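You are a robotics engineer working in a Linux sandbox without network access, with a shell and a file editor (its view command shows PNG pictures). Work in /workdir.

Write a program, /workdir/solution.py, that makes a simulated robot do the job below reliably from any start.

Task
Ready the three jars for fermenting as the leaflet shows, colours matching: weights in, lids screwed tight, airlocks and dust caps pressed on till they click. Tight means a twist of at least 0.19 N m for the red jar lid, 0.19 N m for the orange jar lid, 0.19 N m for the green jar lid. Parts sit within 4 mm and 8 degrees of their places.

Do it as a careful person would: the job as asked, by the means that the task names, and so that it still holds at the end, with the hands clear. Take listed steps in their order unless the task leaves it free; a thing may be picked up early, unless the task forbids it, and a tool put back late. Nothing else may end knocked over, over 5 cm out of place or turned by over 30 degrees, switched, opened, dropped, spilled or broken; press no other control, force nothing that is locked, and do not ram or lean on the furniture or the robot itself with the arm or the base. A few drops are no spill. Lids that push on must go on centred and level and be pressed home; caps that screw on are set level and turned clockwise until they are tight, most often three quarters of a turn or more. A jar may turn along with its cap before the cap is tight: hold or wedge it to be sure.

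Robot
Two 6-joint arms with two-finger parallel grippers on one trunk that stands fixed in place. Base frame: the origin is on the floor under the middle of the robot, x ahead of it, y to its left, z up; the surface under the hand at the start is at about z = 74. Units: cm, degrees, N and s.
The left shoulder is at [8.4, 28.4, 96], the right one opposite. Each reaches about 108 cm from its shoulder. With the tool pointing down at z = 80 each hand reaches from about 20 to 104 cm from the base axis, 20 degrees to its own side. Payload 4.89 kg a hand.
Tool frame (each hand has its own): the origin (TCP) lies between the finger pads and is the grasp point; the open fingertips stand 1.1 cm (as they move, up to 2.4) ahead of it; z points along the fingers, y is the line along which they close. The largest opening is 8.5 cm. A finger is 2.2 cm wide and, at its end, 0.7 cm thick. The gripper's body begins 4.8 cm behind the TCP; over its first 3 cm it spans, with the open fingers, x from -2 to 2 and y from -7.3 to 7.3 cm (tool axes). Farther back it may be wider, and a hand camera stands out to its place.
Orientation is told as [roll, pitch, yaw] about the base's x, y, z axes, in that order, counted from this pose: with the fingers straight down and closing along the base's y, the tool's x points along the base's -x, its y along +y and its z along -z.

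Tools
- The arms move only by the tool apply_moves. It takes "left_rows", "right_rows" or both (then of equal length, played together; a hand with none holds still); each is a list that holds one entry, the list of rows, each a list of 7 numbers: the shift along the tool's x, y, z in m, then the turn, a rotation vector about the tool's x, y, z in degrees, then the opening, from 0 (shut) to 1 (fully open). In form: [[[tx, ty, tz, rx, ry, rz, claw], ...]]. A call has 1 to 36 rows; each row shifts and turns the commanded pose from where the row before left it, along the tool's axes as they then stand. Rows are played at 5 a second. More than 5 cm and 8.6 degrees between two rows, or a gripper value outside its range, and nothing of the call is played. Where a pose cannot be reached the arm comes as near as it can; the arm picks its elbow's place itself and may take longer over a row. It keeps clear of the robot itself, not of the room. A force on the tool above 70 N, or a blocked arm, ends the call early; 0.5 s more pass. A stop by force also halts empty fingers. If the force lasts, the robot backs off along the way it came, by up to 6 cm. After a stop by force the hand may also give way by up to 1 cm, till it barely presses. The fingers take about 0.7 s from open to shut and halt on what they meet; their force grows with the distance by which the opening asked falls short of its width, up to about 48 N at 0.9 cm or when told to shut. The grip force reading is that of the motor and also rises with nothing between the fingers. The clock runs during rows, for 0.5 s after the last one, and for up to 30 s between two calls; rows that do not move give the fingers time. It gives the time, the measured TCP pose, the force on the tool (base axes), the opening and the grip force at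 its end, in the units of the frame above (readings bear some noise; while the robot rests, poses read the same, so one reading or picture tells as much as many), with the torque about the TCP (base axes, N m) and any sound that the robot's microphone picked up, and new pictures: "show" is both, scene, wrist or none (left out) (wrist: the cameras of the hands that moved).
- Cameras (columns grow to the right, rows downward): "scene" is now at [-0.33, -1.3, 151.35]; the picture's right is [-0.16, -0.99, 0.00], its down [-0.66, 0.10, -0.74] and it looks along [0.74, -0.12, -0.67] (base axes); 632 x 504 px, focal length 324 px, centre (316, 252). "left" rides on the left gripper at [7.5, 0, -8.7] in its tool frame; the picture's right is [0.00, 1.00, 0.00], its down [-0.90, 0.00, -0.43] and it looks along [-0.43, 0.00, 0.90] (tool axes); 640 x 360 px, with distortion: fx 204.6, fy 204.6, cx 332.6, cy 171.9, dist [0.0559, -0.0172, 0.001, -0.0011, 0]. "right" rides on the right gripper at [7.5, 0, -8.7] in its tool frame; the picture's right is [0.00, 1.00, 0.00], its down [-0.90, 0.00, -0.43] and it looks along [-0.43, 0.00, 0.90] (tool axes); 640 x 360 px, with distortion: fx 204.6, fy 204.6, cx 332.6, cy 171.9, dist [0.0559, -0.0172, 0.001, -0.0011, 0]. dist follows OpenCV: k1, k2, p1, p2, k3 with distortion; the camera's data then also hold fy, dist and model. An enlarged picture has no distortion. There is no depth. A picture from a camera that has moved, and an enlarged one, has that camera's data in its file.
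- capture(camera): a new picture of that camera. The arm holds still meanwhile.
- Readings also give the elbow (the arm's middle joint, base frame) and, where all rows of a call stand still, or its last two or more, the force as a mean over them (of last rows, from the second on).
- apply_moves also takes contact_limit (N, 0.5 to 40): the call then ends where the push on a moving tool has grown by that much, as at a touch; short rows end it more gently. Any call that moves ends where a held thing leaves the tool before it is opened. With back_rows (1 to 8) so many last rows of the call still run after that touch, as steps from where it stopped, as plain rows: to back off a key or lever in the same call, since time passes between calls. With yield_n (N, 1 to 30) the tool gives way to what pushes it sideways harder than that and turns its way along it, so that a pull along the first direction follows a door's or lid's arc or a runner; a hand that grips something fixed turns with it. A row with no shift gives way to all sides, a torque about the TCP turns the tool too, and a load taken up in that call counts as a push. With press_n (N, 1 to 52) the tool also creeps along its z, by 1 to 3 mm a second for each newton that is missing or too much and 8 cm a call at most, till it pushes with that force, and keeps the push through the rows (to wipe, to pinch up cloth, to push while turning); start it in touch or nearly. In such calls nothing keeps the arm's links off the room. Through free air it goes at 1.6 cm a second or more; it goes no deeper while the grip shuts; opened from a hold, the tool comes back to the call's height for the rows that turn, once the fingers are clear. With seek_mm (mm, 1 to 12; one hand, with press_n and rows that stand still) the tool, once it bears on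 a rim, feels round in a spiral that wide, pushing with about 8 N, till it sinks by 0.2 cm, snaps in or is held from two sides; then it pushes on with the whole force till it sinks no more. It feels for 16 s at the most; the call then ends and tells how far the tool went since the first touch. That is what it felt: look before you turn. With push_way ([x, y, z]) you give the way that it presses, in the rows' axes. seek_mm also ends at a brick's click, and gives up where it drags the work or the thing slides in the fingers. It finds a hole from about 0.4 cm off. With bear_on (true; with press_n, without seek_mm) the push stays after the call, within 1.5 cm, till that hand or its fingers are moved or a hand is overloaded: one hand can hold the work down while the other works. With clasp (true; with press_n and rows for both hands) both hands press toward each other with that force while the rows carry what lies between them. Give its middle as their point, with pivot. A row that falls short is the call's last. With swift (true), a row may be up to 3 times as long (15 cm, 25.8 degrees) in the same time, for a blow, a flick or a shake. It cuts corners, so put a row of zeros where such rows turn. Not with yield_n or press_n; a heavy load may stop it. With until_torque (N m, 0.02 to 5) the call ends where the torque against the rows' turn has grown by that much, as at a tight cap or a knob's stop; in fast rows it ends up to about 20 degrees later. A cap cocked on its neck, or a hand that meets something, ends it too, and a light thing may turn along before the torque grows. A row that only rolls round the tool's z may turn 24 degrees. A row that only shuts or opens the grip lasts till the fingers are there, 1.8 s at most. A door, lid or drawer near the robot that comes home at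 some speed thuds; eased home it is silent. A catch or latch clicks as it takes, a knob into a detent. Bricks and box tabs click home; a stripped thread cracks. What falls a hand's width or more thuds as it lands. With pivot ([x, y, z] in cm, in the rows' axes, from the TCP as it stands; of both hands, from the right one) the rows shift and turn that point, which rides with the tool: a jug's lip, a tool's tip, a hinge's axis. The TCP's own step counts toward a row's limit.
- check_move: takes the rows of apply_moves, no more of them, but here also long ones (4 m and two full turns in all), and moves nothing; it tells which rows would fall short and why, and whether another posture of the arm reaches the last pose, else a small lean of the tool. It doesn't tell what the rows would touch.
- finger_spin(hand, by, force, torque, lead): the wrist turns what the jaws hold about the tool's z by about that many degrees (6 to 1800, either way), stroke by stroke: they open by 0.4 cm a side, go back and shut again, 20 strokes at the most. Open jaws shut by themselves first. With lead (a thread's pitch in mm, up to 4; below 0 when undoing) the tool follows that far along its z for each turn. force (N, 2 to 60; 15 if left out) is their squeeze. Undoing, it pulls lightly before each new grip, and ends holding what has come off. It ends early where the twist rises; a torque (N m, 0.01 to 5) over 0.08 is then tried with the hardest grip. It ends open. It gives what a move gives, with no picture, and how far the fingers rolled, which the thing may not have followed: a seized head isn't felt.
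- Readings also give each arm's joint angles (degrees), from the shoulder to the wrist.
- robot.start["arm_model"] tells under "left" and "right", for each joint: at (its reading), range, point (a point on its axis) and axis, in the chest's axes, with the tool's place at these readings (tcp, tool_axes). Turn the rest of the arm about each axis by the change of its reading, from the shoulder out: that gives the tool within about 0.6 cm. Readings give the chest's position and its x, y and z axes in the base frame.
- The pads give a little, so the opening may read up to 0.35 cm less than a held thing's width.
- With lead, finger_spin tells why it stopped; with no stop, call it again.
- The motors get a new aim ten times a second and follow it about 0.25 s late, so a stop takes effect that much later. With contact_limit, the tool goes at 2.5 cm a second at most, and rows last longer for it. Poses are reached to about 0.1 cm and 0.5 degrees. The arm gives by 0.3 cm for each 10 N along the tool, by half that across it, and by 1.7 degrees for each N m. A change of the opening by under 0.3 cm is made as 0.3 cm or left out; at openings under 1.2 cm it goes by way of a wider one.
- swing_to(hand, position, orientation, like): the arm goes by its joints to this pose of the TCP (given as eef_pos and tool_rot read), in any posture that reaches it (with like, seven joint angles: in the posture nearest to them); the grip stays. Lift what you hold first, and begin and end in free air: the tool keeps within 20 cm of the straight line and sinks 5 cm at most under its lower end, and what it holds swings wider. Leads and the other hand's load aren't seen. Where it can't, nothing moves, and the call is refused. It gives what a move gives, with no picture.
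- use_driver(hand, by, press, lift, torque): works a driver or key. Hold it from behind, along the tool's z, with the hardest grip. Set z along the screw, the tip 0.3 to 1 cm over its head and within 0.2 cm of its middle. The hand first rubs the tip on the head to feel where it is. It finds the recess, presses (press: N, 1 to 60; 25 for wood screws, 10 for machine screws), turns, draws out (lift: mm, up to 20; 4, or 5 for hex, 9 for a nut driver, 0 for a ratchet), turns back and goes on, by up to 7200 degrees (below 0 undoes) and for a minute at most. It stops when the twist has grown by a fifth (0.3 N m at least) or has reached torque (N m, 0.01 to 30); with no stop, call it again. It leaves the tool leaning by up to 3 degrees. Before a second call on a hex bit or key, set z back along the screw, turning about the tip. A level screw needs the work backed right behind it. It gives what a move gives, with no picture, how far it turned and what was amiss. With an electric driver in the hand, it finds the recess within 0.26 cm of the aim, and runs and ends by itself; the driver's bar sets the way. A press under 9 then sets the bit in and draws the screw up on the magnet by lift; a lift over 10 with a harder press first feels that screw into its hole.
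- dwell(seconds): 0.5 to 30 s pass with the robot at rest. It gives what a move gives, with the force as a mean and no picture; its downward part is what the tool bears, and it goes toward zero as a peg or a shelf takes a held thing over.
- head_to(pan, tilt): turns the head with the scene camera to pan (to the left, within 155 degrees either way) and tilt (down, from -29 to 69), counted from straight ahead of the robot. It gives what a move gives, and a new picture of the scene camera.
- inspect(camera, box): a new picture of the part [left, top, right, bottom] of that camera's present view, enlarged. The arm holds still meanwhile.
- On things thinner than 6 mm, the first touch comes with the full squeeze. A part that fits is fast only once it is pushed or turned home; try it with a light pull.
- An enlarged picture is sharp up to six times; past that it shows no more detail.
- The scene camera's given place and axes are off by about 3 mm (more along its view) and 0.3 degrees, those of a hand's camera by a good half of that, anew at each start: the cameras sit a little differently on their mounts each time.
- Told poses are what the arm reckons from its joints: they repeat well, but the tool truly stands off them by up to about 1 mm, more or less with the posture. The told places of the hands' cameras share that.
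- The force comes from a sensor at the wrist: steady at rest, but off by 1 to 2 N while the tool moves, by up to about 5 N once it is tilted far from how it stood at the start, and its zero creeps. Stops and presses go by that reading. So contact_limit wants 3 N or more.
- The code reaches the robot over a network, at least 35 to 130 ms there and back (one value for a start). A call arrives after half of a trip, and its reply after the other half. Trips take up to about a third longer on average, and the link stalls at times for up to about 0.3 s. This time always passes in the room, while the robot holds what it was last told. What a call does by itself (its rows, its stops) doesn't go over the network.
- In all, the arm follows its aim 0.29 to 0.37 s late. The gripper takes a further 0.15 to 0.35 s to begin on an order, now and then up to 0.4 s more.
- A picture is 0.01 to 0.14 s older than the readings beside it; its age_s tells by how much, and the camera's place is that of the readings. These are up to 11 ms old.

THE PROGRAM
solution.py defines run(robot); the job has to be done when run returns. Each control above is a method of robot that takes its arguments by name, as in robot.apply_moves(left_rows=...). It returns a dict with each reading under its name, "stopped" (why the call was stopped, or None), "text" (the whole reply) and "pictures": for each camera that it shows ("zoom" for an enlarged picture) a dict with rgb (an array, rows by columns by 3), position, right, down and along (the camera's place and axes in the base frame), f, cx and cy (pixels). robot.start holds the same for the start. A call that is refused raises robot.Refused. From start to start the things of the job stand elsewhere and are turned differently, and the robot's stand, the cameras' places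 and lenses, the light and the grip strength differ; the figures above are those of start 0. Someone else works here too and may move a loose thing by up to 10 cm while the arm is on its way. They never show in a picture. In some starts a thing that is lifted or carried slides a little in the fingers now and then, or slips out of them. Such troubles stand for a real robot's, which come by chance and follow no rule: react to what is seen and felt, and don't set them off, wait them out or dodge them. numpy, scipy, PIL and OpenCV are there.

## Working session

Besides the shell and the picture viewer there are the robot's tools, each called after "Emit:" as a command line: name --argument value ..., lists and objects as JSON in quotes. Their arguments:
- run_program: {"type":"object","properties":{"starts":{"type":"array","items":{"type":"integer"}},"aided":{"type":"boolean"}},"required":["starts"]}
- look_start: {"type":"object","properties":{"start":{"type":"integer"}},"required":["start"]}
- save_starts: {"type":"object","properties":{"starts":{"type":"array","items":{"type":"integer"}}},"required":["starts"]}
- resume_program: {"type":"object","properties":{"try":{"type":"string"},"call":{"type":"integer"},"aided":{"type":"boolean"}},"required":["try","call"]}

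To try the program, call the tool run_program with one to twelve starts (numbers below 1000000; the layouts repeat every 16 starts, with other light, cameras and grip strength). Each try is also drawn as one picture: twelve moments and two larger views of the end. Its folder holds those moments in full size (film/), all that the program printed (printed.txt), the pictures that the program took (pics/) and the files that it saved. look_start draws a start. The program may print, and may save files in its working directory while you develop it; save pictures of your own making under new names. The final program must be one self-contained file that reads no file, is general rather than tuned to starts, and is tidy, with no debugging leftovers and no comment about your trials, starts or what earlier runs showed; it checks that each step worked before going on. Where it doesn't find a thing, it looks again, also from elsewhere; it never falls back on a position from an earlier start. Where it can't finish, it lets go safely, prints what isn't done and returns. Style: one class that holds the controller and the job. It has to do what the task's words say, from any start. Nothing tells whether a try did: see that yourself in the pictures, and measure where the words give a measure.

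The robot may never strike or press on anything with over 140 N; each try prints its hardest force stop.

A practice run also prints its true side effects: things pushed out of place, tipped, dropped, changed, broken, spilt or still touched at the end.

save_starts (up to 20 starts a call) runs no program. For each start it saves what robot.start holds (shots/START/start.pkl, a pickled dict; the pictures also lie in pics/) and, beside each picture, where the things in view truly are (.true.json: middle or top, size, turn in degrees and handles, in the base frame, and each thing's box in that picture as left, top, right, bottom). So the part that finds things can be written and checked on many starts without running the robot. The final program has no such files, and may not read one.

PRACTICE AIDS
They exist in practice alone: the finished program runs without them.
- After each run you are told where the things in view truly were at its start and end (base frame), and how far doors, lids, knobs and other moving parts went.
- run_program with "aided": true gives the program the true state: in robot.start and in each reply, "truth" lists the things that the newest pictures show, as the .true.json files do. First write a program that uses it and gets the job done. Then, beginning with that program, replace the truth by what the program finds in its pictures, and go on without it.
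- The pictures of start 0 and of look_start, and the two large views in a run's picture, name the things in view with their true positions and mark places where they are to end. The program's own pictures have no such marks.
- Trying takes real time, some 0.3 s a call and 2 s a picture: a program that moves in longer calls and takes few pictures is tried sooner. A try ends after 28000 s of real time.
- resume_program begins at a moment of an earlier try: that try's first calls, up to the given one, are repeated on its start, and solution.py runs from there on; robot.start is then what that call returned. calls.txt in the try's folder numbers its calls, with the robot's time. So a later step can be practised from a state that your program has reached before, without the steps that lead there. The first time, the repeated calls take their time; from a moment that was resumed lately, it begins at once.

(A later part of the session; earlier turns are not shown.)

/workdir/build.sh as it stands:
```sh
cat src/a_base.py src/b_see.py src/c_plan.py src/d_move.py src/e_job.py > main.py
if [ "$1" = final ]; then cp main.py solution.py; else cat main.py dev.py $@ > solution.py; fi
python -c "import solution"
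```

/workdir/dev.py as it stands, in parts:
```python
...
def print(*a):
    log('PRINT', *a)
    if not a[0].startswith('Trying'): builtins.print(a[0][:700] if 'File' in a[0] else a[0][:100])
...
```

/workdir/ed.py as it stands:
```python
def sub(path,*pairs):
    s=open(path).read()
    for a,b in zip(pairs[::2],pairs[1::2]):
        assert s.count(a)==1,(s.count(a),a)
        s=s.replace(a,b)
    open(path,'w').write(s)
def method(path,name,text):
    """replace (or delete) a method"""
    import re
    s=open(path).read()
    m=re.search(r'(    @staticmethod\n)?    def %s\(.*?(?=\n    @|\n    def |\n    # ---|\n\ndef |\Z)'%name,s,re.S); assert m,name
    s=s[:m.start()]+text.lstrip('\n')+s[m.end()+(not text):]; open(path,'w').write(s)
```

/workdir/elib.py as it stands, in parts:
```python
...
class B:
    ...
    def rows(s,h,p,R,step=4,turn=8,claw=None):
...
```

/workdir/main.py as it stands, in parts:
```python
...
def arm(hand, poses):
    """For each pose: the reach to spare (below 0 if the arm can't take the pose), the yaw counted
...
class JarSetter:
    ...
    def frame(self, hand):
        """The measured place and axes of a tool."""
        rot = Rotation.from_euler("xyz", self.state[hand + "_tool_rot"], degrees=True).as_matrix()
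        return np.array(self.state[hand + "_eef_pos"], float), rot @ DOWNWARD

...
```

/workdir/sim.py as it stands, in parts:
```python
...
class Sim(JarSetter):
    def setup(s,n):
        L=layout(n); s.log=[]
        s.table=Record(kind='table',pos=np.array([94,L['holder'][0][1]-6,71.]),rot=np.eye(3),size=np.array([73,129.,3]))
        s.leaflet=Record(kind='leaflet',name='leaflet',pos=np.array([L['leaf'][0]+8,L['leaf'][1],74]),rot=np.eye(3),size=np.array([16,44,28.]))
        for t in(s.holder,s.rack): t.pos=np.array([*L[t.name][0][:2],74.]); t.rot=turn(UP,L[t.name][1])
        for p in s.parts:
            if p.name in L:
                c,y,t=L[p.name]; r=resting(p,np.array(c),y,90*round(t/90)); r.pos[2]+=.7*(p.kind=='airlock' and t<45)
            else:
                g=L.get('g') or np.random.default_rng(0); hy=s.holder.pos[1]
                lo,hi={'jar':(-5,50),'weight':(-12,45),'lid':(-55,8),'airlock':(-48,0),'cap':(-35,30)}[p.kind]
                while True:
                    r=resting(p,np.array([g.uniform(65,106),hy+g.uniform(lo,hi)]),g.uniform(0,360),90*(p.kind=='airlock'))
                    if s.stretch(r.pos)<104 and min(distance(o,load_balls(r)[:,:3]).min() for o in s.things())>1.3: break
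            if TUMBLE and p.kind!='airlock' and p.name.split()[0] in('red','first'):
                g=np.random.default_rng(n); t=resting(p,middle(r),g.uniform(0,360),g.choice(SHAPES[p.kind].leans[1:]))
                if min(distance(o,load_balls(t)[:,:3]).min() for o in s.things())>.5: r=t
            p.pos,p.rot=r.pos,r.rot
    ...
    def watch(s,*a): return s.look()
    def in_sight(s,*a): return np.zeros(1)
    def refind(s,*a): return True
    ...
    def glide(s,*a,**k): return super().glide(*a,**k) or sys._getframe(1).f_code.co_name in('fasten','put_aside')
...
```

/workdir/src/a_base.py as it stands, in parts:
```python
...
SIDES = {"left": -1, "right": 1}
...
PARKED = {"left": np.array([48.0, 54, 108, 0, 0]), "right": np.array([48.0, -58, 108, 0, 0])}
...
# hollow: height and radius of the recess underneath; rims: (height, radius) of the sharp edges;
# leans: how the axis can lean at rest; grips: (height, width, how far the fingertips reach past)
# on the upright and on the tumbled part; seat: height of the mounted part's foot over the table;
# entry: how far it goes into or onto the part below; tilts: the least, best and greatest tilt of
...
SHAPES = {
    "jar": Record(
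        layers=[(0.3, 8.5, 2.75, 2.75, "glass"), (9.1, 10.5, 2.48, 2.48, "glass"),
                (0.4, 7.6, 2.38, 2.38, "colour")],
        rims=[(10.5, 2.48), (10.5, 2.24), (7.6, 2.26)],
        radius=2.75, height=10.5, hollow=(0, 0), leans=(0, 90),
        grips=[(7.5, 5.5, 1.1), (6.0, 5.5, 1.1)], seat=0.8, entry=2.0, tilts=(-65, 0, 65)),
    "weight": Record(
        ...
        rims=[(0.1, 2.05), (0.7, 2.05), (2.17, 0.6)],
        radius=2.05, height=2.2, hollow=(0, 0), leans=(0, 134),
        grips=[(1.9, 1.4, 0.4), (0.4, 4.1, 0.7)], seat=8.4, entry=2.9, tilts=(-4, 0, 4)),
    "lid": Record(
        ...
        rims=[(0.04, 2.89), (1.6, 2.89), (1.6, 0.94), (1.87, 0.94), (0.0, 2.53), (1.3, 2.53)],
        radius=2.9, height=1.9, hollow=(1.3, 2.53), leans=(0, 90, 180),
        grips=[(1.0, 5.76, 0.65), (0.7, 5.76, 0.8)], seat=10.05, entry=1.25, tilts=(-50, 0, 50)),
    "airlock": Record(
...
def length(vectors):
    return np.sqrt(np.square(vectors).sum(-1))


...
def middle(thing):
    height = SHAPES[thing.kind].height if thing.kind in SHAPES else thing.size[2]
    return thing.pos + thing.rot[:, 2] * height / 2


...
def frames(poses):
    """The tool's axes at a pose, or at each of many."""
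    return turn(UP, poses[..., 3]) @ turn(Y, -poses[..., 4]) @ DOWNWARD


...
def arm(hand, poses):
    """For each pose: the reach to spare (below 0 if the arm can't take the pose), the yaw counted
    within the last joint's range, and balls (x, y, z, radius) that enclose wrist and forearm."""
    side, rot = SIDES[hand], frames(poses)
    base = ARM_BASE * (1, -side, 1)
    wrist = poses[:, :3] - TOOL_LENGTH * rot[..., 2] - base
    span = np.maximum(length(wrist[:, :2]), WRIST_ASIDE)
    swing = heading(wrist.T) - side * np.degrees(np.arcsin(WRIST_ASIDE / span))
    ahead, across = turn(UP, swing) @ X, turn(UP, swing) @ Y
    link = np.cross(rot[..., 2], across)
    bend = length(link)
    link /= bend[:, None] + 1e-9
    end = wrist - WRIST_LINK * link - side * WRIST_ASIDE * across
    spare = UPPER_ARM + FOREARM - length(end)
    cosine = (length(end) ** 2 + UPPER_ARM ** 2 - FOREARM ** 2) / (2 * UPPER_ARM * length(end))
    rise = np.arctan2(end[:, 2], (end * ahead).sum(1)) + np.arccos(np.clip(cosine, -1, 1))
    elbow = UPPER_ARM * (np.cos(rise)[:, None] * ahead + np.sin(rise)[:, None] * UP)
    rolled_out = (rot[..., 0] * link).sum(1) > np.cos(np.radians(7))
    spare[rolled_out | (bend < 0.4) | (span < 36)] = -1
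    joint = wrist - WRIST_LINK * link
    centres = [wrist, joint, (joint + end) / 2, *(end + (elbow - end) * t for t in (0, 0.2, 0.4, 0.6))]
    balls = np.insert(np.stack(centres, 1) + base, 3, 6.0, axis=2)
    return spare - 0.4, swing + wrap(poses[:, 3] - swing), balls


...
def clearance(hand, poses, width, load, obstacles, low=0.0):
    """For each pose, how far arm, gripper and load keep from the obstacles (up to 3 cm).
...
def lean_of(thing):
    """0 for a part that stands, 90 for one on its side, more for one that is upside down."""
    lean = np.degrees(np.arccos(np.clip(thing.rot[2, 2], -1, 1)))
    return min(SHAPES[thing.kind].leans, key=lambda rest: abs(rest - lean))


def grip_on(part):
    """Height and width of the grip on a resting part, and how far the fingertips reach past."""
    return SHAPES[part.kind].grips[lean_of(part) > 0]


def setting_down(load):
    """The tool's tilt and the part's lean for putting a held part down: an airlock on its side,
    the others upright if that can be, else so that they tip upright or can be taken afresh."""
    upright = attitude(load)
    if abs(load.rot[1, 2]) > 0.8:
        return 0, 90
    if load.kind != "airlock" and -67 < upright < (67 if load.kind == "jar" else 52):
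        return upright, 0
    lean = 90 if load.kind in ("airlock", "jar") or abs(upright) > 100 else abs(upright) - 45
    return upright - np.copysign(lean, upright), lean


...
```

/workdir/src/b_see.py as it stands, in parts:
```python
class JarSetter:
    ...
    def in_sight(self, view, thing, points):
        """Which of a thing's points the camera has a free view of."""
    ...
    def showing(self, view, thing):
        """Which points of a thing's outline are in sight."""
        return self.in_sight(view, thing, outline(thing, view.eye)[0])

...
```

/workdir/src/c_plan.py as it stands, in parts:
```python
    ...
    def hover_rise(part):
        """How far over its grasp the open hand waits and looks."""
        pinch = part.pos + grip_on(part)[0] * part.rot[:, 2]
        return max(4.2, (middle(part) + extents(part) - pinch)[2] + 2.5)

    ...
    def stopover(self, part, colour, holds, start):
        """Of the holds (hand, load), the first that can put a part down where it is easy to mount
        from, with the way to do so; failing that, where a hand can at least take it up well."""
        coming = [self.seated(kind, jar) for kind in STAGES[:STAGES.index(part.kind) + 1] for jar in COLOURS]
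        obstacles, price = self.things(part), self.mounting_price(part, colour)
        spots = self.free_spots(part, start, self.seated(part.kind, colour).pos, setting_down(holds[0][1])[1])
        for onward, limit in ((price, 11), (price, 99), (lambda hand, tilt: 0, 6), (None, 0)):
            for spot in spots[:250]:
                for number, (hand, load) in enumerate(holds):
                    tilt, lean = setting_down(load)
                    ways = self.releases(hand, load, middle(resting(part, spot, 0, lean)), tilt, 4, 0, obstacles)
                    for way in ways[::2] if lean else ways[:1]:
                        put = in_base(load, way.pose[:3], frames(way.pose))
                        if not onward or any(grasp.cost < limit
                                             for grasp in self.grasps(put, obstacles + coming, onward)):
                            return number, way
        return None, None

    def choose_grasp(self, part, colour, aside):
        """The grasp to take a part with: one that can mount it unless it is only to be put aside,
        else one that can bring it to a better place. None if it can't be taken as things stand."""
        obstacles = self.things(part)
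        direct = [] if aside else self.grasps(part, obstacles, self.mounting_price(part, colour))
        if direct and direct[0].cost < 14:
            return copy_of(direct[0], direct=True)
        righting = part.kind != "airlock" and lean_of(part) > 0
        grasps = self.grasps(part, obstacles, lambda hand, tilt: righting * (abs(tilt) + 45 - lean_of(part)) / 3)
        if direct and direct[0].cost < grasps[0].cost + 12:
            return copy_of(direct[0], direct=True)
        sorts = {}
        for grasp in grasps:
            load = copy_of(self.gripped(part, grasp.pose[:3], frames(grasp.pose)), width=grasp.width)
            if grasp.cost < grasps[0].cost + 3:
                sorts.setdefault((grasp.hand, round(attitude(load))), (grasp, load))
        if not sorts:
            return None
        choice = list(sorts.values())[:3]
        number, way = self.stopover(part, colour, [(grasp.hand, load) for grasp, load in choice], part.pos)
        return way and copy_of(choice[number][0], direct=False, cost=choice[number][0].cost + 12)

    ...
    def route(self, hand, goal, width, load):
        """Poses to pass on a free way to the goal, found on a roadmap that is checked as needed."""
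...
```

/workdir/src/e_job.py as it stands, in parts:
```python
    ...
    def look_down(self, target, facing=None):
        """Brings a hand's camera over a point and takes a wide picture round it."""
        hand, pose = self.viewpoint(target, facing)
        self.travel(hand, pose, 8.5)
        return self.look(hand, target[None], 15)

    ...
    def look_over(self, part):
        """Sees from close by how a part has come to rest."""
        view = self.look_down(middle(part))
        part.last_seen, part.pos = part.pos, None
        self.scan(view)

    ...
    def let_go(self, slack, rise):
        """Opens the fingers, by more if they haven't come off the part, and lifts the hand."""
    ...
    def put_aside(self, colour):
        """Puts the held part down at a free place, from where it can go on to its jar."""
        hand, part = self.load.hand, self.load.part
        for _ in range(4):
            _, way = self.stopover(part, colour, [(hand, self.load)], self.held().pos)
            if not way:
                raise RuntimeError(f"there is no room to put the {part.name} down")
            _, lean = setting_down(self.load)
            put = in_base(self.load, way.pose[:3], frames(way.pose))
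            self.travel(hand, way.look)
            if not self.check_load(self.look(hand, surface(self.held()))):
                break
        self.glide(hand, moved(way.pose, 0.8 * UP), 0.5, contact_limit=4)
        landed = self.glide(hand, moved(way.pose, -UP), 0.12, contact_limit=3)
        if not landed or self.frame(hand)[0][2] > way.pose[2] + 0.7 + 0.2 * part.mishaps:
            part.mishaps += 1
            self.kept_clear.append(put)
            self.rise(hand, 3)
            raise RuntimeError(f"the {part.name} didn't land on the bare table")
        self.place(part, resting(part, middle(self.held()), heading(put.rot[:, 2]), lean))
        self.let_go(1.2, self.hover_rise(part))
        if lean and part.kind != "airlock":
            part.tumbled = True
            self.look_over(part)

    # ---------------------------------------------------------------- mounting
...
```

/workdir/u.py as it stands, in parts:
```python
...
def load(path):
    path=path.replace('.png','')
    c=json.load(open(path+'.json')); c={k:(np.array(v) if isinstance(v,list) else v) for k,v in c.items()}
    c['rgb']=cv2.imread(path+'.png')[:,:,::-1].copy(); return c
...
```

```bash
cd /workdir && cat > e12.py <<'E'

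class Exp(Dev):
    def run(s):
        for h in SIDES: s.glide(h, PARKED[h], 4)
        g = np.random.default_rng(int(s.robot.start['pictures']['scene']['rgb'].sum())); out = []; s.parts = []
        todo = [('right', np.array([73.3, 9, 83.7, -30, 72.]))]
        while len(todo) < 160:
            h = g.choice(list(SIDES)); p = np.array([g.uniform(64, 95), g.uniform(-45, 30), g.uniform(76, 96), g.uniform(-180, 180), g.uniform(-65, 95)])
            if clearance(h, p[None], 5, None, [])[0] > .4: todo.append((h, p))
        for h, p in todo:
            try: path = s.route(h, p, 8.5, None)
            except RuntimeError: continue
            n = [int(max(length((b - a)[:3]) / 10, length((b - a)[3:]) / 15)) + 1 for a, b in zip(path, path[1:])]
            P = np.concatenate([np.linspace(a, b, k + 1)[1:] for a, b, k in zip(path, path[1:], n)])
            if len(P) > 36: continue
            pos, rot = s.frame(h); rows = []
            for q, ax in zip(P, frames(P)):
                rows.append([*map(float, (q[:3] - pos) @ rot / 100), *map(float, Rotation.from_matrix(rot.T @ ax).as_rotvec(degrees=True)), .6]); pos, rot = q[:3], ax
            try: t = s.robot.check_move(**{h + '_rows': [rows]})['text']
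            except s.robot.Refused as e: t = 'REF ' + str(e)
            out.append((h, P, t))
        pickle.dump(out, open('chk.pkl', 'wb'))
Dev = Exp
E
python - <<'E'
from ed import *
sub('src/a_base.py','''# leans: how the axis can lean at rest; grips: (height, width, how far the fingertips reach past)
# on the upright and on the tumbled part; seat: height of the mounted part's foot over the table;''','''# grips: for each lean of the axis at which the part can rest, the grip's height and width, and
# how far the fingertips reach past it; seat: height of the mounted part's foot over the table;''',
''' leans=(0, 90),
        grips=[(7.5, 5.5, 1.1), (6.0, 5.5, 1.1)], seat=0.8, entry=2.0, tilts=(-65, 0, 65)),''',''' seat=0.8, entry=2.0, tilts=(-65, 0, 65),
        grips={0: (7.5, 5.5, 1.1), 90: (6.0, 5.5, 1.1)}),''',
''' leans=(0, 134),
        grips=[(1.9, 1.4, 0.4), (0.4, 4.1, 0.7)], seat=8.4, entry=2.9, tilts=(-4, 0, 4)),''',''' seat=8.4, entry=2.9, tilts=(-4, 0, 4),
        grips={0: (1.9, 1.4, 0.4), 134: (0.6, 4.1, 0.4)}),''',
''' leans=(0, 90, 180),
        grips=[(1.0, 5.76, 0.65), (0.7, 5.76, 0.8)], seat=10.05, entry=1.25, tilts=(-50, 0, 50)),''',''' seat=10.05, entry=1.25, tilts=(-50, 0, 50),
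        grips={0: (1.0, 5.76, 0.65), 90: (1.15, 5.76, 0.6), 180: (0.7, 5.76, 0.8)}),''',
''' leans=(0, 90),
        grips=[(4.6, 3.18, 1.1)] * 2, seat=11.0, entry=0.95, tilts=(25, 45, 95)),''',''' seat=11.0, entry=0.95, tilts=(25, 45, 95),
        grips={0: (4.6, 3.18, 1.1), 90: (4.6, 3.18, 1.1)}),''',
''' leans=(0, 90, 180),
        grips=[(0.9, 3.9, 0.6), (0.6, 3.9, 0.7)], seat=16.9, entry=1.0, tilts=(-50, 0, 50)),''',''' seat=16.9, entry=1.0, tilts=(-50, 0, 50),
        grips={0: (0.9, 3.9, 0.6), 90: (1.05, 3.9, 0.55), 180: (0.6, 3.9, 0.7)}),''',
'min(SHAPES[thing.kind].leans, key','min(SHAPES[thing.kind].grips, key','grips[lean_of(part) > 0]','grips[lean_of(part)]',
'''load.kind in ("airlock", "jar") or abs(upright) > 100 else''','''load.kind in ("airlock", "jar") or abs(upright) > 110 else''')
sub('src/b_see.py','SHAPES[thing.kind].leans','SHAPES[thing.kind].grips')
sub('sim.py','SHAPES[p.kind].leans[1:]','list(SHAPES[p.kind].grips)[1:]','def in_sight(s,*a)','def showing(s,*a)')
sub('src/c_plan.py','''        righting = part.kind != "airlock" and lean_of(part) > 0
        grasps = self.grasps(part, obstacles, lambda hand, tilt: righting * (abs(tilt) + 45 - lean_of(part)) / 3)
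        if direct and direct[0].cost < grasps[0].cost + 12:
''','''        lean = 0 if part.kind == "airlock" else lean_of(part)

        def righting(_, tilt):
            turned = lean - abs(tilt)
            return abs(turned - 45) / 3 if turned > 25 or part.kind == "jar" else None

        grasps = self.grasps(part, obstacles, righting) if lean else self.grasps(part, obstacles)
        if direct and all(direct[0].cost < grasp.cost + 12 for grasp in grasps):
''','''        for onward, limit in ((price, 11), (price, 99), (lambda hand, tilt: 0, 6), (None, 0)):
''','''        for onward, limit in ((price, 11), (price, 99), (lambda hand, tilt: 0, 6), (None, 0)):
''')
sub('src/e_job.py','''        """Sees from close by how a part has come to rest."""
        view = self.look_down(middle(part))
''','''        """Sees from close by how a part has come to rest; one on its edge, from the side."""
        on_edge = part.kind in ("lid", "cap") and lean_of(part) == 90
        view = self.look_down(middle(part), part.rot[:, 2] * -np.sign(part.rot[0, 2]) if on_edge else None)
''','''        self.let_go(1.2, self.hover_rise(part))
        if lean and part.kind != "airlock":
            part.tumbled = True
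            self.look_over(part)
''','''        part.tumbled = part.kind != "airlock" and (lean > 0 or self.load.tumbled)
        self.let_go(1.2, self.hover_rise(part))
        if part.tumbled:
            self.look_over(part)
''')
E
./build.sh e12.py; TUMBLE=1 timeout 500 python sim.py -b $(seq 0 11) 2>&1 | grep -v Trying | cut -c1-200
```

```text
Giving up: no hand can get at the red jar. Not done: red jar, red lid, orange lid, green lid, red cap, orange cap, green cap, red airlock, orange airlock, green airlock, first weight, second weight, t
0 FAIL cpu2 sim56 ops2 oJ:l0(4) gJ:r0(5)~90~90~90~90~90~90~90~90~90~90~90~90~90
1 OK cpu11 sim579 ops21 
2 OK cpu8 sim553 ops19 
3 OK cpu5 sim455 ops17 
4 OK cpu7 sim535 ops20 
Giving up: no hand can get at the first weight. Not done: red lid, orange lid, green lid, red cap, orange cap, green cap, red airlock, orange airlock, green airlock, first weight.
5 FAIL cpu5 sim180 ops7 oJ:r0(3) gJ:r15(6) rJ:r-30(11) sW:l0(14)>[80,8] sW:r0(3) tW:l0(14)>[80,8] tW:r0(4)~134~134~134~134~134~134~134~134~134~134~134~134~134
6 OK cpu15 sim604 ops22 
7 OK cpu31 sim542 ops19 
8 OK cpu17 sim600 ops21 
9 OK cpu8 sim544 ops20 
10 OK cpu8 sim519 ops18 
11 OK cpu10 sim527 ops19 
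```

Emit:
run_program --starts '[36,29]' --aided true

```text
start 36: the program ran to its end; ended at 14 s after 162 calls; force stops 0; side effects: none; picture: runs/018_start36/film.png
truly, at the start (base frame, cm): jar holder middle [87.8, -12.9, 75.4], turned 102.0 degrees; radish jar middle [87.0, 10.5, 79.2], turned 140.0 degrees; pickling weight middle [70.2, -11.0, 75.1], turned -144.0 degrees; carrot jar middle [93.6, 33.5, 79.2], turned 8.0 degrees; pickling weight middle [68.1, 2.1, 75.1], turned 22.0 degrees; bean jar middle [77.8, 30.1, 79.2], turned 74.0 degrees; pickling weight middle [69.1, 20.9, 75.1], turned -96.0 degrees; red jar lid middle [71.4, -48.3, 74.9], turned 122.0 degrees; red airlock middle [99.3, -41.7, 75.6], turned -133.0 degrees; red dust cap middle [70.4, -17.9, 74.7], turned 167.0 degrees; orange jar lid middle [70.2, -35.2, 74.9], turned -35.0 degrees; orange airlock middle [91.9, -58.2, 75.6], turned 145.0 degrees; orange dust cap middle [66.9, -27.1, 74.7], turned -88.0 degrees; green jar lid middle [82.5, -54.1, 74.9], turned 102.0 degrees; green airlock middle [96.6, -49.6, 75.6], turned -14.0 degrees; green dust cap middle [81.3, -35.0, 74.7], turned 2.0 degrees
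truly, at the end (base frame, cm): jar holder middle [87.8, -12.9, 75.4], turned 102.0 degrees; radish jar middle [87.0, 10.5, 79.2], turned 140.0 degrees; pickling weight middle [70.2, -11.0, 75.1], turned -144.0 degrees; carrot jar middle [93.6, 33.5, 79.2], turned 8.0 degrees; pickling weight middle [68.1, 2.1, 75.1], turned 22.0 degrees; bean jar middle [77.8, 30.1, 79.2], turned 74.0 degrees; pickling weight middle [69.1, 20.9, 75.1], turned -96.0 degrees; red jar lid middle [71.4, -48.3, 74.9], turned 122.0 degrees; red airlock middle [99.3, -41.7, 75.6], turned -133.0 degrees; red dust cap middle [70.4, -17.9, 74.7], turned 167.0 degrees; orange jar lid middle [70.2, -35.2, 74.9], turned -35.0 degrees; orange airlock middle [91.9, -58.2, 75.6], turned 145.0 degrees; orange dust cap middle [66.9, -27.1, 74.7], turned -88.0 degrees; green jar lid middle [82.5, -54.1, 74.9], turned 102.0 degrees; green airlock middle [96.6, -49.6, 75.6], turned -14.0 degrees; green dust cap middle [81.3, -35.0, 74.7], turned 2.0 degrees
real 25s cpu 2s mishaps 0 slips 0 {'red': '', 'orange': '', 'green': ''}

start 29: the program ran to its end; ended at 29 s after 162 calls; force stops 0; side effects: none; picture: runs/018_start29/film.png
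truly, at the start (base frame, cm): jar holder middle [87.0, -15.0, 75.4], turned -90.0 degrees; radish jar middle [94.8, 16.1, 79.2], turned 21.0 degrees; pickling weight middle [71.7, -2.9, 75.1], turned -136.0 degrees; carrot jar middle [72.3, 20.4, 79.2], turned -8.0 degrees; pickling weight middle [82.3, 5.8, 75.1], turned -87.0 degrees; bean jar middle [85.9, 14.6, 79.2], turned -124.0 degrees; pickling weight middle [74.0, 32.2, 75.1], turned 16.0 degrees; red jar lid middle [90.3, -57.1, 74.9], turned -5.0 degrees; red airlock middle [105.8, -53.9, 75.6], turned 169.0 degrees; red dust cap middle [67.7, -32.2, 74.7], turned 180.0 degrees; orange jar lid middle [75.7, -30.6, 74.9], turned 119.0 degrees; orange airlock middle [70.3, -41.0, 75.6], turned 84.0 degrees; orange dust cap middle [77.1, -16.3, 74.7], turned 75.0 degrees; green jar lid middle [82.3, -45.3, 74.9], turned -27.0 degrees; green airlock middle [96.4, -18.1, 75.6], turned -44.0 degrees; green dust cap middle [68.7, -10.9, 74.7], turned 159.0 degrees
truly, at the end (base frame, cm): jar holder middle [87.0, -15.0, 75.4], turned -90.0 degrees; radish jar middle [94.8, 16.1, 79.2], turned 21.0 degrees; pickling weight middle [71.7, -2.9, 75.1], turned -136.0 degrees; carrot jar middle [72.3, 20.4, 79.2], turned -8.0 degrees; pickling weight middle [82.3, 5.8, 75.1], turned -87.0 degrees; bean jar middle [85.9, 14.6, 79.2], turned -124.0 degrees; pickling weight middle [74.0, 32.2, 75.1], turned 16.0 degrees; red jar lid middle [90.3, -57.1, 74.9], turned -5.0 degrees; red airlock middle [105.8, -53.9, 75.6], turned 169.0 degrees; red dust cap middle [67.7, -32.2, 74.7], turned 180.0 degrees; orange jar lid middle [75.7, -30.6, 74.9], turned 119.0 degrees; orange airlock middle [70.3, -41.0, 75.6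], turned 84.0 degrees; orange dust cap middle [77.1, -16.3, 74.7], turned 75.0 degrees; green jar lid middle [82.3, -45.3, 74.9], turned -27.0 degrees; green airlock middle [96.4, -18.1, 75.6], turned -44.0 degrees; green dust cap middle [68.7, -10.9, 74.7], turned 159.0 degrees
real 38s cpu 2s mishaps 0 slips 0 {'red': '', 'orange': '', 'green': ''}
```

```bash
cd /workdir; python - <<'E'
from main import *
import pickle,collections
np.set_printoptions(precision=1,suppress=True,linewidth=200)
O=sum([pickle.load(open(f'runs/018_start{n}/chk.pkl','rb')) for n in (36,29)],[])
c=collections.Counter(re.sub(r'[\d.]+','#',t)[:330] for _,_,t in O)
for k,v in c.most_common(8): print(v,repr(k))
for h,P,t in O:
    if 'would m' in t or 'short' in t: print(h,len(P),P[-1],re.findall(r'row \d+: [^;)]{0,90}',t)[:1])
E
```

```text
313 'every row is in reach'
2 "right hand would fall short: row # (row #: the arm would meet the robot's body; short by # cm and # degrees; no clear posture reaches the last pose from here; it does with the tool turned by [#, #, #] degrees about the base axes)"
2 "right hand would fall short: row # (row #: the arm would meet the robot's body; short by # cm and # degrees; no clear posture reaches the last pose from here; it does with the tool turned by [#, -#, #] degrees about the base axes)"
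1 "left hand would fall short: row # (row #: the arm would meet the robot's body; short by # cm and # degrees; no clear posture reaches the last pose from here; it does with the tool turned by [-#, -#, -#] degrees about the base axes)"
1 "right hand would fall short: row # (row #: the arm would meet the robot's body; short by # cm and # degrees; no clear posture reaches the last pose from here; it does with the tool turned by [#, #, -#] degrees about the base axes)"
1 "left hand would fall short: row # (row #: the arm would meet the robot's body; short by # cm and # degrees; no clear posture reaches the last pose from here; it does with the tool turned by [#, #, #] degrees about the base axes)"
right 8 [ 73.3   9.   83.7 -30.   72. ] ["row 8: the arm would meet the robot's body"]
right 8 [ 73.3   9.   83.7 -30.   72. ] ["row 8: the arm would meet the robot's body"]
left 6 [82.9 21.1 92.6 49.4 73.6] ["row 6: the arm would meet the robot's body"]
right 7 [ 89.3 -33.1  89.5 -70.8  61.1] ["row 7: the arm would meet the robot's body"]
left 9 [  76.7   15.2   78.2 -120.1  -59.7] ["row 9: the arm would meet the robot's body"]
right 9 [ 86.4 -31.9  88.2 113.8 -58.7] ["row 9: the arm would meet the robot's body"]
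right 10 [ 65.5 -26.7  81.3 119.  -63.7] ["row 10: the arm would meet the robot's body"]
```

```bash
cd /workdir && python - <<'E'
from main import *
import pickle
np.set_printoptions(precision=1,suppress=True,linewidth=200)
O=sum([pickle.load(open(f'runs/018_start{n}/chk.pkl','rb')) for n in (36,29)],[])
R=[]
for h,P,t in O:
    B=arm(h,P[-1:])[2][0]; ac=(B[1,:3]-B[3,:3])/13.4
    R.append((round(float(frames(P[-1])[:,2]@ac),3),'short' in t))
print(sorted(R)[:22])
E
```

```text
[(-0.91, True), (-0.91, True), (-0.906, True), (-0.89, True), (-0.867, True), (-0.861, True), (-0.859, False), (-0.838, False), (-0.837, True), (-0.832, False), (-0.831, False), (-0.828, False), (-0.822, False), (-0.817, False), (-0.811, False), (-0.81, False), (-0.805, False), (-0.802, False), (-0.794, False), (-0.792, False), (-0.785, False), (-0.783, False)]
```

```bash
cd /workdir && python - <<'E'
from ed import *
sub('src/a_base.py','''    spare[rolled_out | (bend < 0.4) | (span < 36)] = -1
''','''    folded_back = side * (rot[..., 2] * across).sum(1) < -0.81
    spare[rolled_out | folded_back | (bend < 0.4) | (span < 36)] = -1
''')
sub('src/c_plan.py','''
        def righting(_, tilt):
            turned = lean - abs(tilt)
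            return abs(turned - 45) / 3 if turned > 25 or part.kind == "jar" else None

        grasps = self.grasps(part, obstacles, righting) if lean else self.grasps(part, obstacles)
''','''        grasps = self.grasps(part, obstacles, lambda hand, tilt: lean and abs(lean - 45 - abs(tilt)) / 3)
''')
E
./build.sh e11.py; (TUMBLE=1 timeout 500 python sim.py -b $(seq 0 15) > o1.txt 2>&1 & timeout 500 python sim.py -b $(seq 0 35) > o2.txt 2>&1; wait); cat o1.txt o2.txt | grep -v Trying | cut -c1-150 | sed 's/ OK cpu/:/; s/ sim[0-9]* ops/,/' | tr '\n' ' '
```

```text
Giving up: no hand can get at the red jar. Not done: red jar, red lid, orange lid, green lid, red cap, orange cap, green cap, red airlock, orange airl 0 FAIL cpu1,2 oJ:l0(4) gJ:r0(5)~90~90~90~90~90~90~90~90~90~90~90~90~90 1:9,21  2:6,19  3:4,17  4:6,20  Giving up: no hand can get at the first weight. Not done: red lid, orange lid, green lid, red cap, orange cap, green cap, red airlock, orange airlock, 5 FAIL cpu191,7 oJ:r0(3) gJ:r15(6) rJ:r-30(11) sW:l0(14)>[80,8] sW:r0(3) tW:l0(14)>[80,8] tW:r0(4)~134~134~134~134~134~134~134~134~134~134~1 6:13,22  7:23,19  8:13,21  9:6,20  10:6,18  11:7,19  12:8,21  13:8,20  Giving up: no hand can get at the red cap. Not done: red cap, orange cap, green cap, green airlock. 14 FAIL cpu41,15 fW:r-15(40)~90>[77,-31] gJ:r0(3) oJ:r0(4) rJ:r-60(10) sW:r0(3) tW:r15(15)>[78,-5] tW:r0(3) fW:r-45(21)~44>[75,-15] fW:r0(4) 15:16,21  0:5,17  1:9,19  2:7,18  3:4,15  4:5,16  5:6,18  6:10,20  7:7,16  8:10,20  9:5,16  10:7,17  11:6,16  12:7,19  13:8,17  14:5,18  15:14,18  16:8,17  17:6,16  18:6,18  19:9,18  20:5,16  21:9,20  22:6,18  23:10,18  24:5,18  25:5,16  26:6,17  27:7,16  28:15,19  29:4,18  30:5,18  31:5,15  32:4,18  33:9,19  34:3,17  35:4,18  
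```

Emit:
run_program --starts '[31,42,36]' --aided true

```text
start 31: the program ran to its end; ended at 264 s after 144 calls; force stops 0; side effects: none; picture: runs/019_start31/film.png
truly, at the start (base frame, cm): jar holder middle [87.0, 5.0, 75.4], turned -90.0 degrees; radish jar middle [82.5, 24.4, 79.2], turned 129.0 degrees; pickling weight middle [68.2, 33.2, 75.1], turned 17.0 degrees; carrot jar middle [92.7, 33.8, 79.2], turned -39.0 degrees; pickling weight middle [71.8, 13.1, 75.1], turned -44.0 degrees; bean jar middle [96.3, 17.6, 79.2], turned -180.0 degrees; pickling weight middle [75.4, 34.1, 75.1], turned 146.0 degrees; red jar lid middle [78.0, -27.9, 74.9], turned -27.0 degrees; red airlock middle [72.7, -15.2, 75.6], turned -124.0 degrees; red dust cap middle [71.2, 21.3, 74.7], turned 2.0 degrees; orange jar lid middle [78.0, -0.4, 74.9], turned -174.0 degrees; orange airlock middle [95.5, -5.9, 75.6], turned -57.0 degrees; orange dust cap middle [72.0, -36.2, 74.7], turned -141.0 degrees; green jar lid middle [68.0, -24.3, 74.9], turned 14.0 degrees; green airlock middle [79.0, -40.1, 75.6], turned -87.0 degrees; green dust cap middle [69.1, 0.7, 74.7], turned -3.0 degrees
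truly, at the end (base frame, cm): jar holder middle [87.0, 5.0, 75.4], turned -90.0 degrees; radish jar middle [82.5, 24.4, 79.2], turned 129.0 degrees; pickling weight middle [68.2, 33.2, 75.1], turned 17.0 degrees; carrot jar middle [92.7, 33.8, 79.2], turned -39.0 degrees; pickling weight middle [71.8, 13.1, 75.1], turned -44.0 degrees; bean jar middle [96.3, 17.6, 79.2], turned -180.0 degrees; pickling weight middle [75.4, 34.1, 75.1], turned 146.0 degrees; red jar lid middle [80.0, -20.1, 74.9], turned 140.0 degrees; red airlock middle [72.7, -15.2, 75.6], turned -124.0 degrees; red dust cap middle [85.5, 42.4, 74.7], turned 22.0 degrees; orange jar lid middle [78.0, -0.4, 74.9], turned -174.0 degrees; orange airlock middle [95.5, -5.9, 75.6], turned -57.0 degrees; orange dust cap middle [72.0, -36.2, 74.7], turned -141.0 degrees; green jar lid middle [68.0, -24.3, 74.9], turned 14.0 degrees; green airlock middle [79.0, -40.1, 75.6], turned -87.0 degrees; green dust cap middle [69.1, 0.7, 74.7], turned -3.0 degrees
red cap 72.0 [180, 90, 180, 90, 0]
red lid 72.0 [180, 90, 0]
real 291s cpu 9s mishaps 2 slips 0 {'red': '', 'orange': '', 'green': ''}

start 42: the program ran to its end; ended at 195 s after 107 calls; force stops 0; side effects: none; picture: runs/019_start42/film.png
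truly, at the start (base frame, cm): jar holder middle [85.6, -4.4, 75.4], turned -89.0 degrees; radish jar middle [81.5, 31.9, 79.2], turned 137.0 degrees; pickling weight middle [66.7, -1.7, 75.1], turned 55.0 degrees; carrot jar middle [70.6, 19.7, 79.2], turned 125.0 degrees; pickling weight middle [100.0, 25.3, 75.1], turned -119.0 degrees; bean jar middle [86.3, 19.6, 79.2], turned -73.0 degrees; pickling weight middle [66.4, 8.5, 75.1], turned -94.0 degrees; red jar lid middle [70.8, -48.8, 74.9], turned -91.0 degrees; red airlock middle [81.4, -26.3, 75.6], turned 110.0 degrees; red dust cap middle [66.5, -12.4, 74.7], turned -152.0 degrees; orange jar lid middle [97.6, 2.6, 74.9], turned 111.0 degrees; orange airlock middle [68.0, -31.6, 75.6], turned 170.0 degrees; orange dust cap middle [69.3, -22.7, 74.7], turned -103.0 degrees; green jar lid middle [79.1, -41.4, 74.9], turned 176.0 degrees; green airlock middle [75.8, -6.1, 75.6], turned -9.0 degrees; green dust cap middle [94.7, -17.5, 74.7], turned -133.0 degrees
truly, at the end (base frame, cm): jar holder middle [85.6, -4.4, 75.4], turned -89.0 degrees; radish jar middle [81.5, 31.9, 79.2], turned 137.0 degrees; pickling weight middle [66.7, -1.7, 75.1], turned 55.0 degrees; carrot jar middle [70.6, 19.7, 79.2], turned 125.0 degrees; pickling weight middle [100.0, 25.3, 75.1], turned -119.0 degrees; bean jar middle [86.3, 19.6, 79.2], turned -73.0 degrees; pickling weight middle [66.4, 8.5, 75.1], turned -94.0 degrees; red jar lid middle [74.9, 2.6, 74.9], turned 46.0 degrees; red airlock middle [81.4, -26.3, 75.6], turned 110.0 degrees; red dust cap middle [82.5, -52.4, 74.7], turned -63.0 degrees; orange jar lid middle [97.6, 2.6, 74.9], turned 111.0 degrees; orange airlock middle [68.0, -31.6, 75.6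], turned 170.0 degrees; orange dust cap middle [69.3, -22.7, 74.7], turned -103.0 degrees; green jar lid middle [79.1, -41.4, 74.9], turned 176.0 degrees; green airlock middle [75.8, -6.1, 75.6], turned -9.0 degrees; green dust cap middle [94.7, -17.5, 74.7], turned -133.0 degrees
red cap 72.0 [180, 90, 0]
red lid 72.0 [180, 90, 0]
real 211s cpu 8s mishaps 2 slips 0 {'red': '', 'orange': '', 'green': ''}

start 36: the program ran to its end; ended at 142 s after 77 calls; force stops 0; side effects: none; picture: runs/019_start36/film.png
truly, at the start (base frame, cm): jar holder middle [87.8, -12.9, 75.4], turned 102.0 degrees; radish jar middle [87.0, 10.5, 79.2], turned 140.0 degrees; pickling weight middle [70.2, -11.0, 75.1], turned -144.0 degrees; carrot jar middle [93.6, 33.5, 79.2], turned 8.0 degrees; pickling weight middle [68.1, 2.1, 75.1], turned 22.0 degrees; bean jar middle [77.8, 30.1, 79.2], turned 74.0 degrees; pickling weight middle [69.1, 20.9, 75.1], turned -96.0 degrees; red jar lid middle [71.4, -48.3, 74.9], turned 122.0 degrees; red airlock middle [99.3, -41.7, 75.6], turned -133.0 degrees; red dust cap middle [70.4, -17.9, 74.7], turned 167.0 degrees; orange jar lid middle [70.2, -35.2, 74.9], turned -35.0 degrees; orange airlock middle [91.9, -58.2, 75.6], turned 145.0 degrees; orange dust cap middle [66.9, -27.1, 74.7], turned -88.0 degrees; green jar lid middle [82.5, -54.1, 74.9], turned 102.0 degrees; green airlock middle [96.6, -49.6, 75.6], turned -14.0 degrees; green dust cap middle [81.3, -35.0, 74.7], turned 2.0 degrees
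truly, at the end (base frame, cm): jar holder middle [87.8, -12.9, 75.4], turned 102.0 degrees; radish jar middle [87.0, 10.5, 79.2], turned 140.0 degrees; pickling weight middle [70.2, -11.0, 75.1], turned -144.0 degrees; carrot jar middle [93.6, 33.5, 79.2], turned 8.0 degrees; pickling weight middle [68.1, 2.1, 75.1], turned 22.0 degrees; bean jar middle [77.8, 30.1, 79.2], turned 74.0 degrees; pickling weight middle [69.1, 20.9, 75.1], turned -96.0 degrees; red jar lid middle [77.5, 7.6, 74.9], turned -22.0 degrees; red airlock middle [99.3, -41.7, 75.6], turned -133.0 degrees; red dust cap middle [69.9, -71.3, 74.7], turned -94.0 degrees; orange jar lid middle [70.2, -35.2, 74.9], turned -35.0 degrees; orange airlock middle [91.9, -58.2, 75.6], turned 145.0 degrees; orange dust cap middle [66.9, -27.1, 74.7], turned -88.0 degrees; green jar lid middle [82.5, -54.1, 74.9], turned 102.0 degrees; green airlock middle [96.6, -49.6, 75.6], turned -14.0 degrees; green dust cap middle [81.3, -35.0, 74.7], turned 2.0 degrees
red cap 72.0 [0]
red lid 72.0 [180, 90, 0]
real 156s cpu 7s mishaps 2 slips 0 {'red': '', 'orange': '', 'green': ''}
```

```bash
cd /workdir && ./build.sh
```

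```text
(no output)
```

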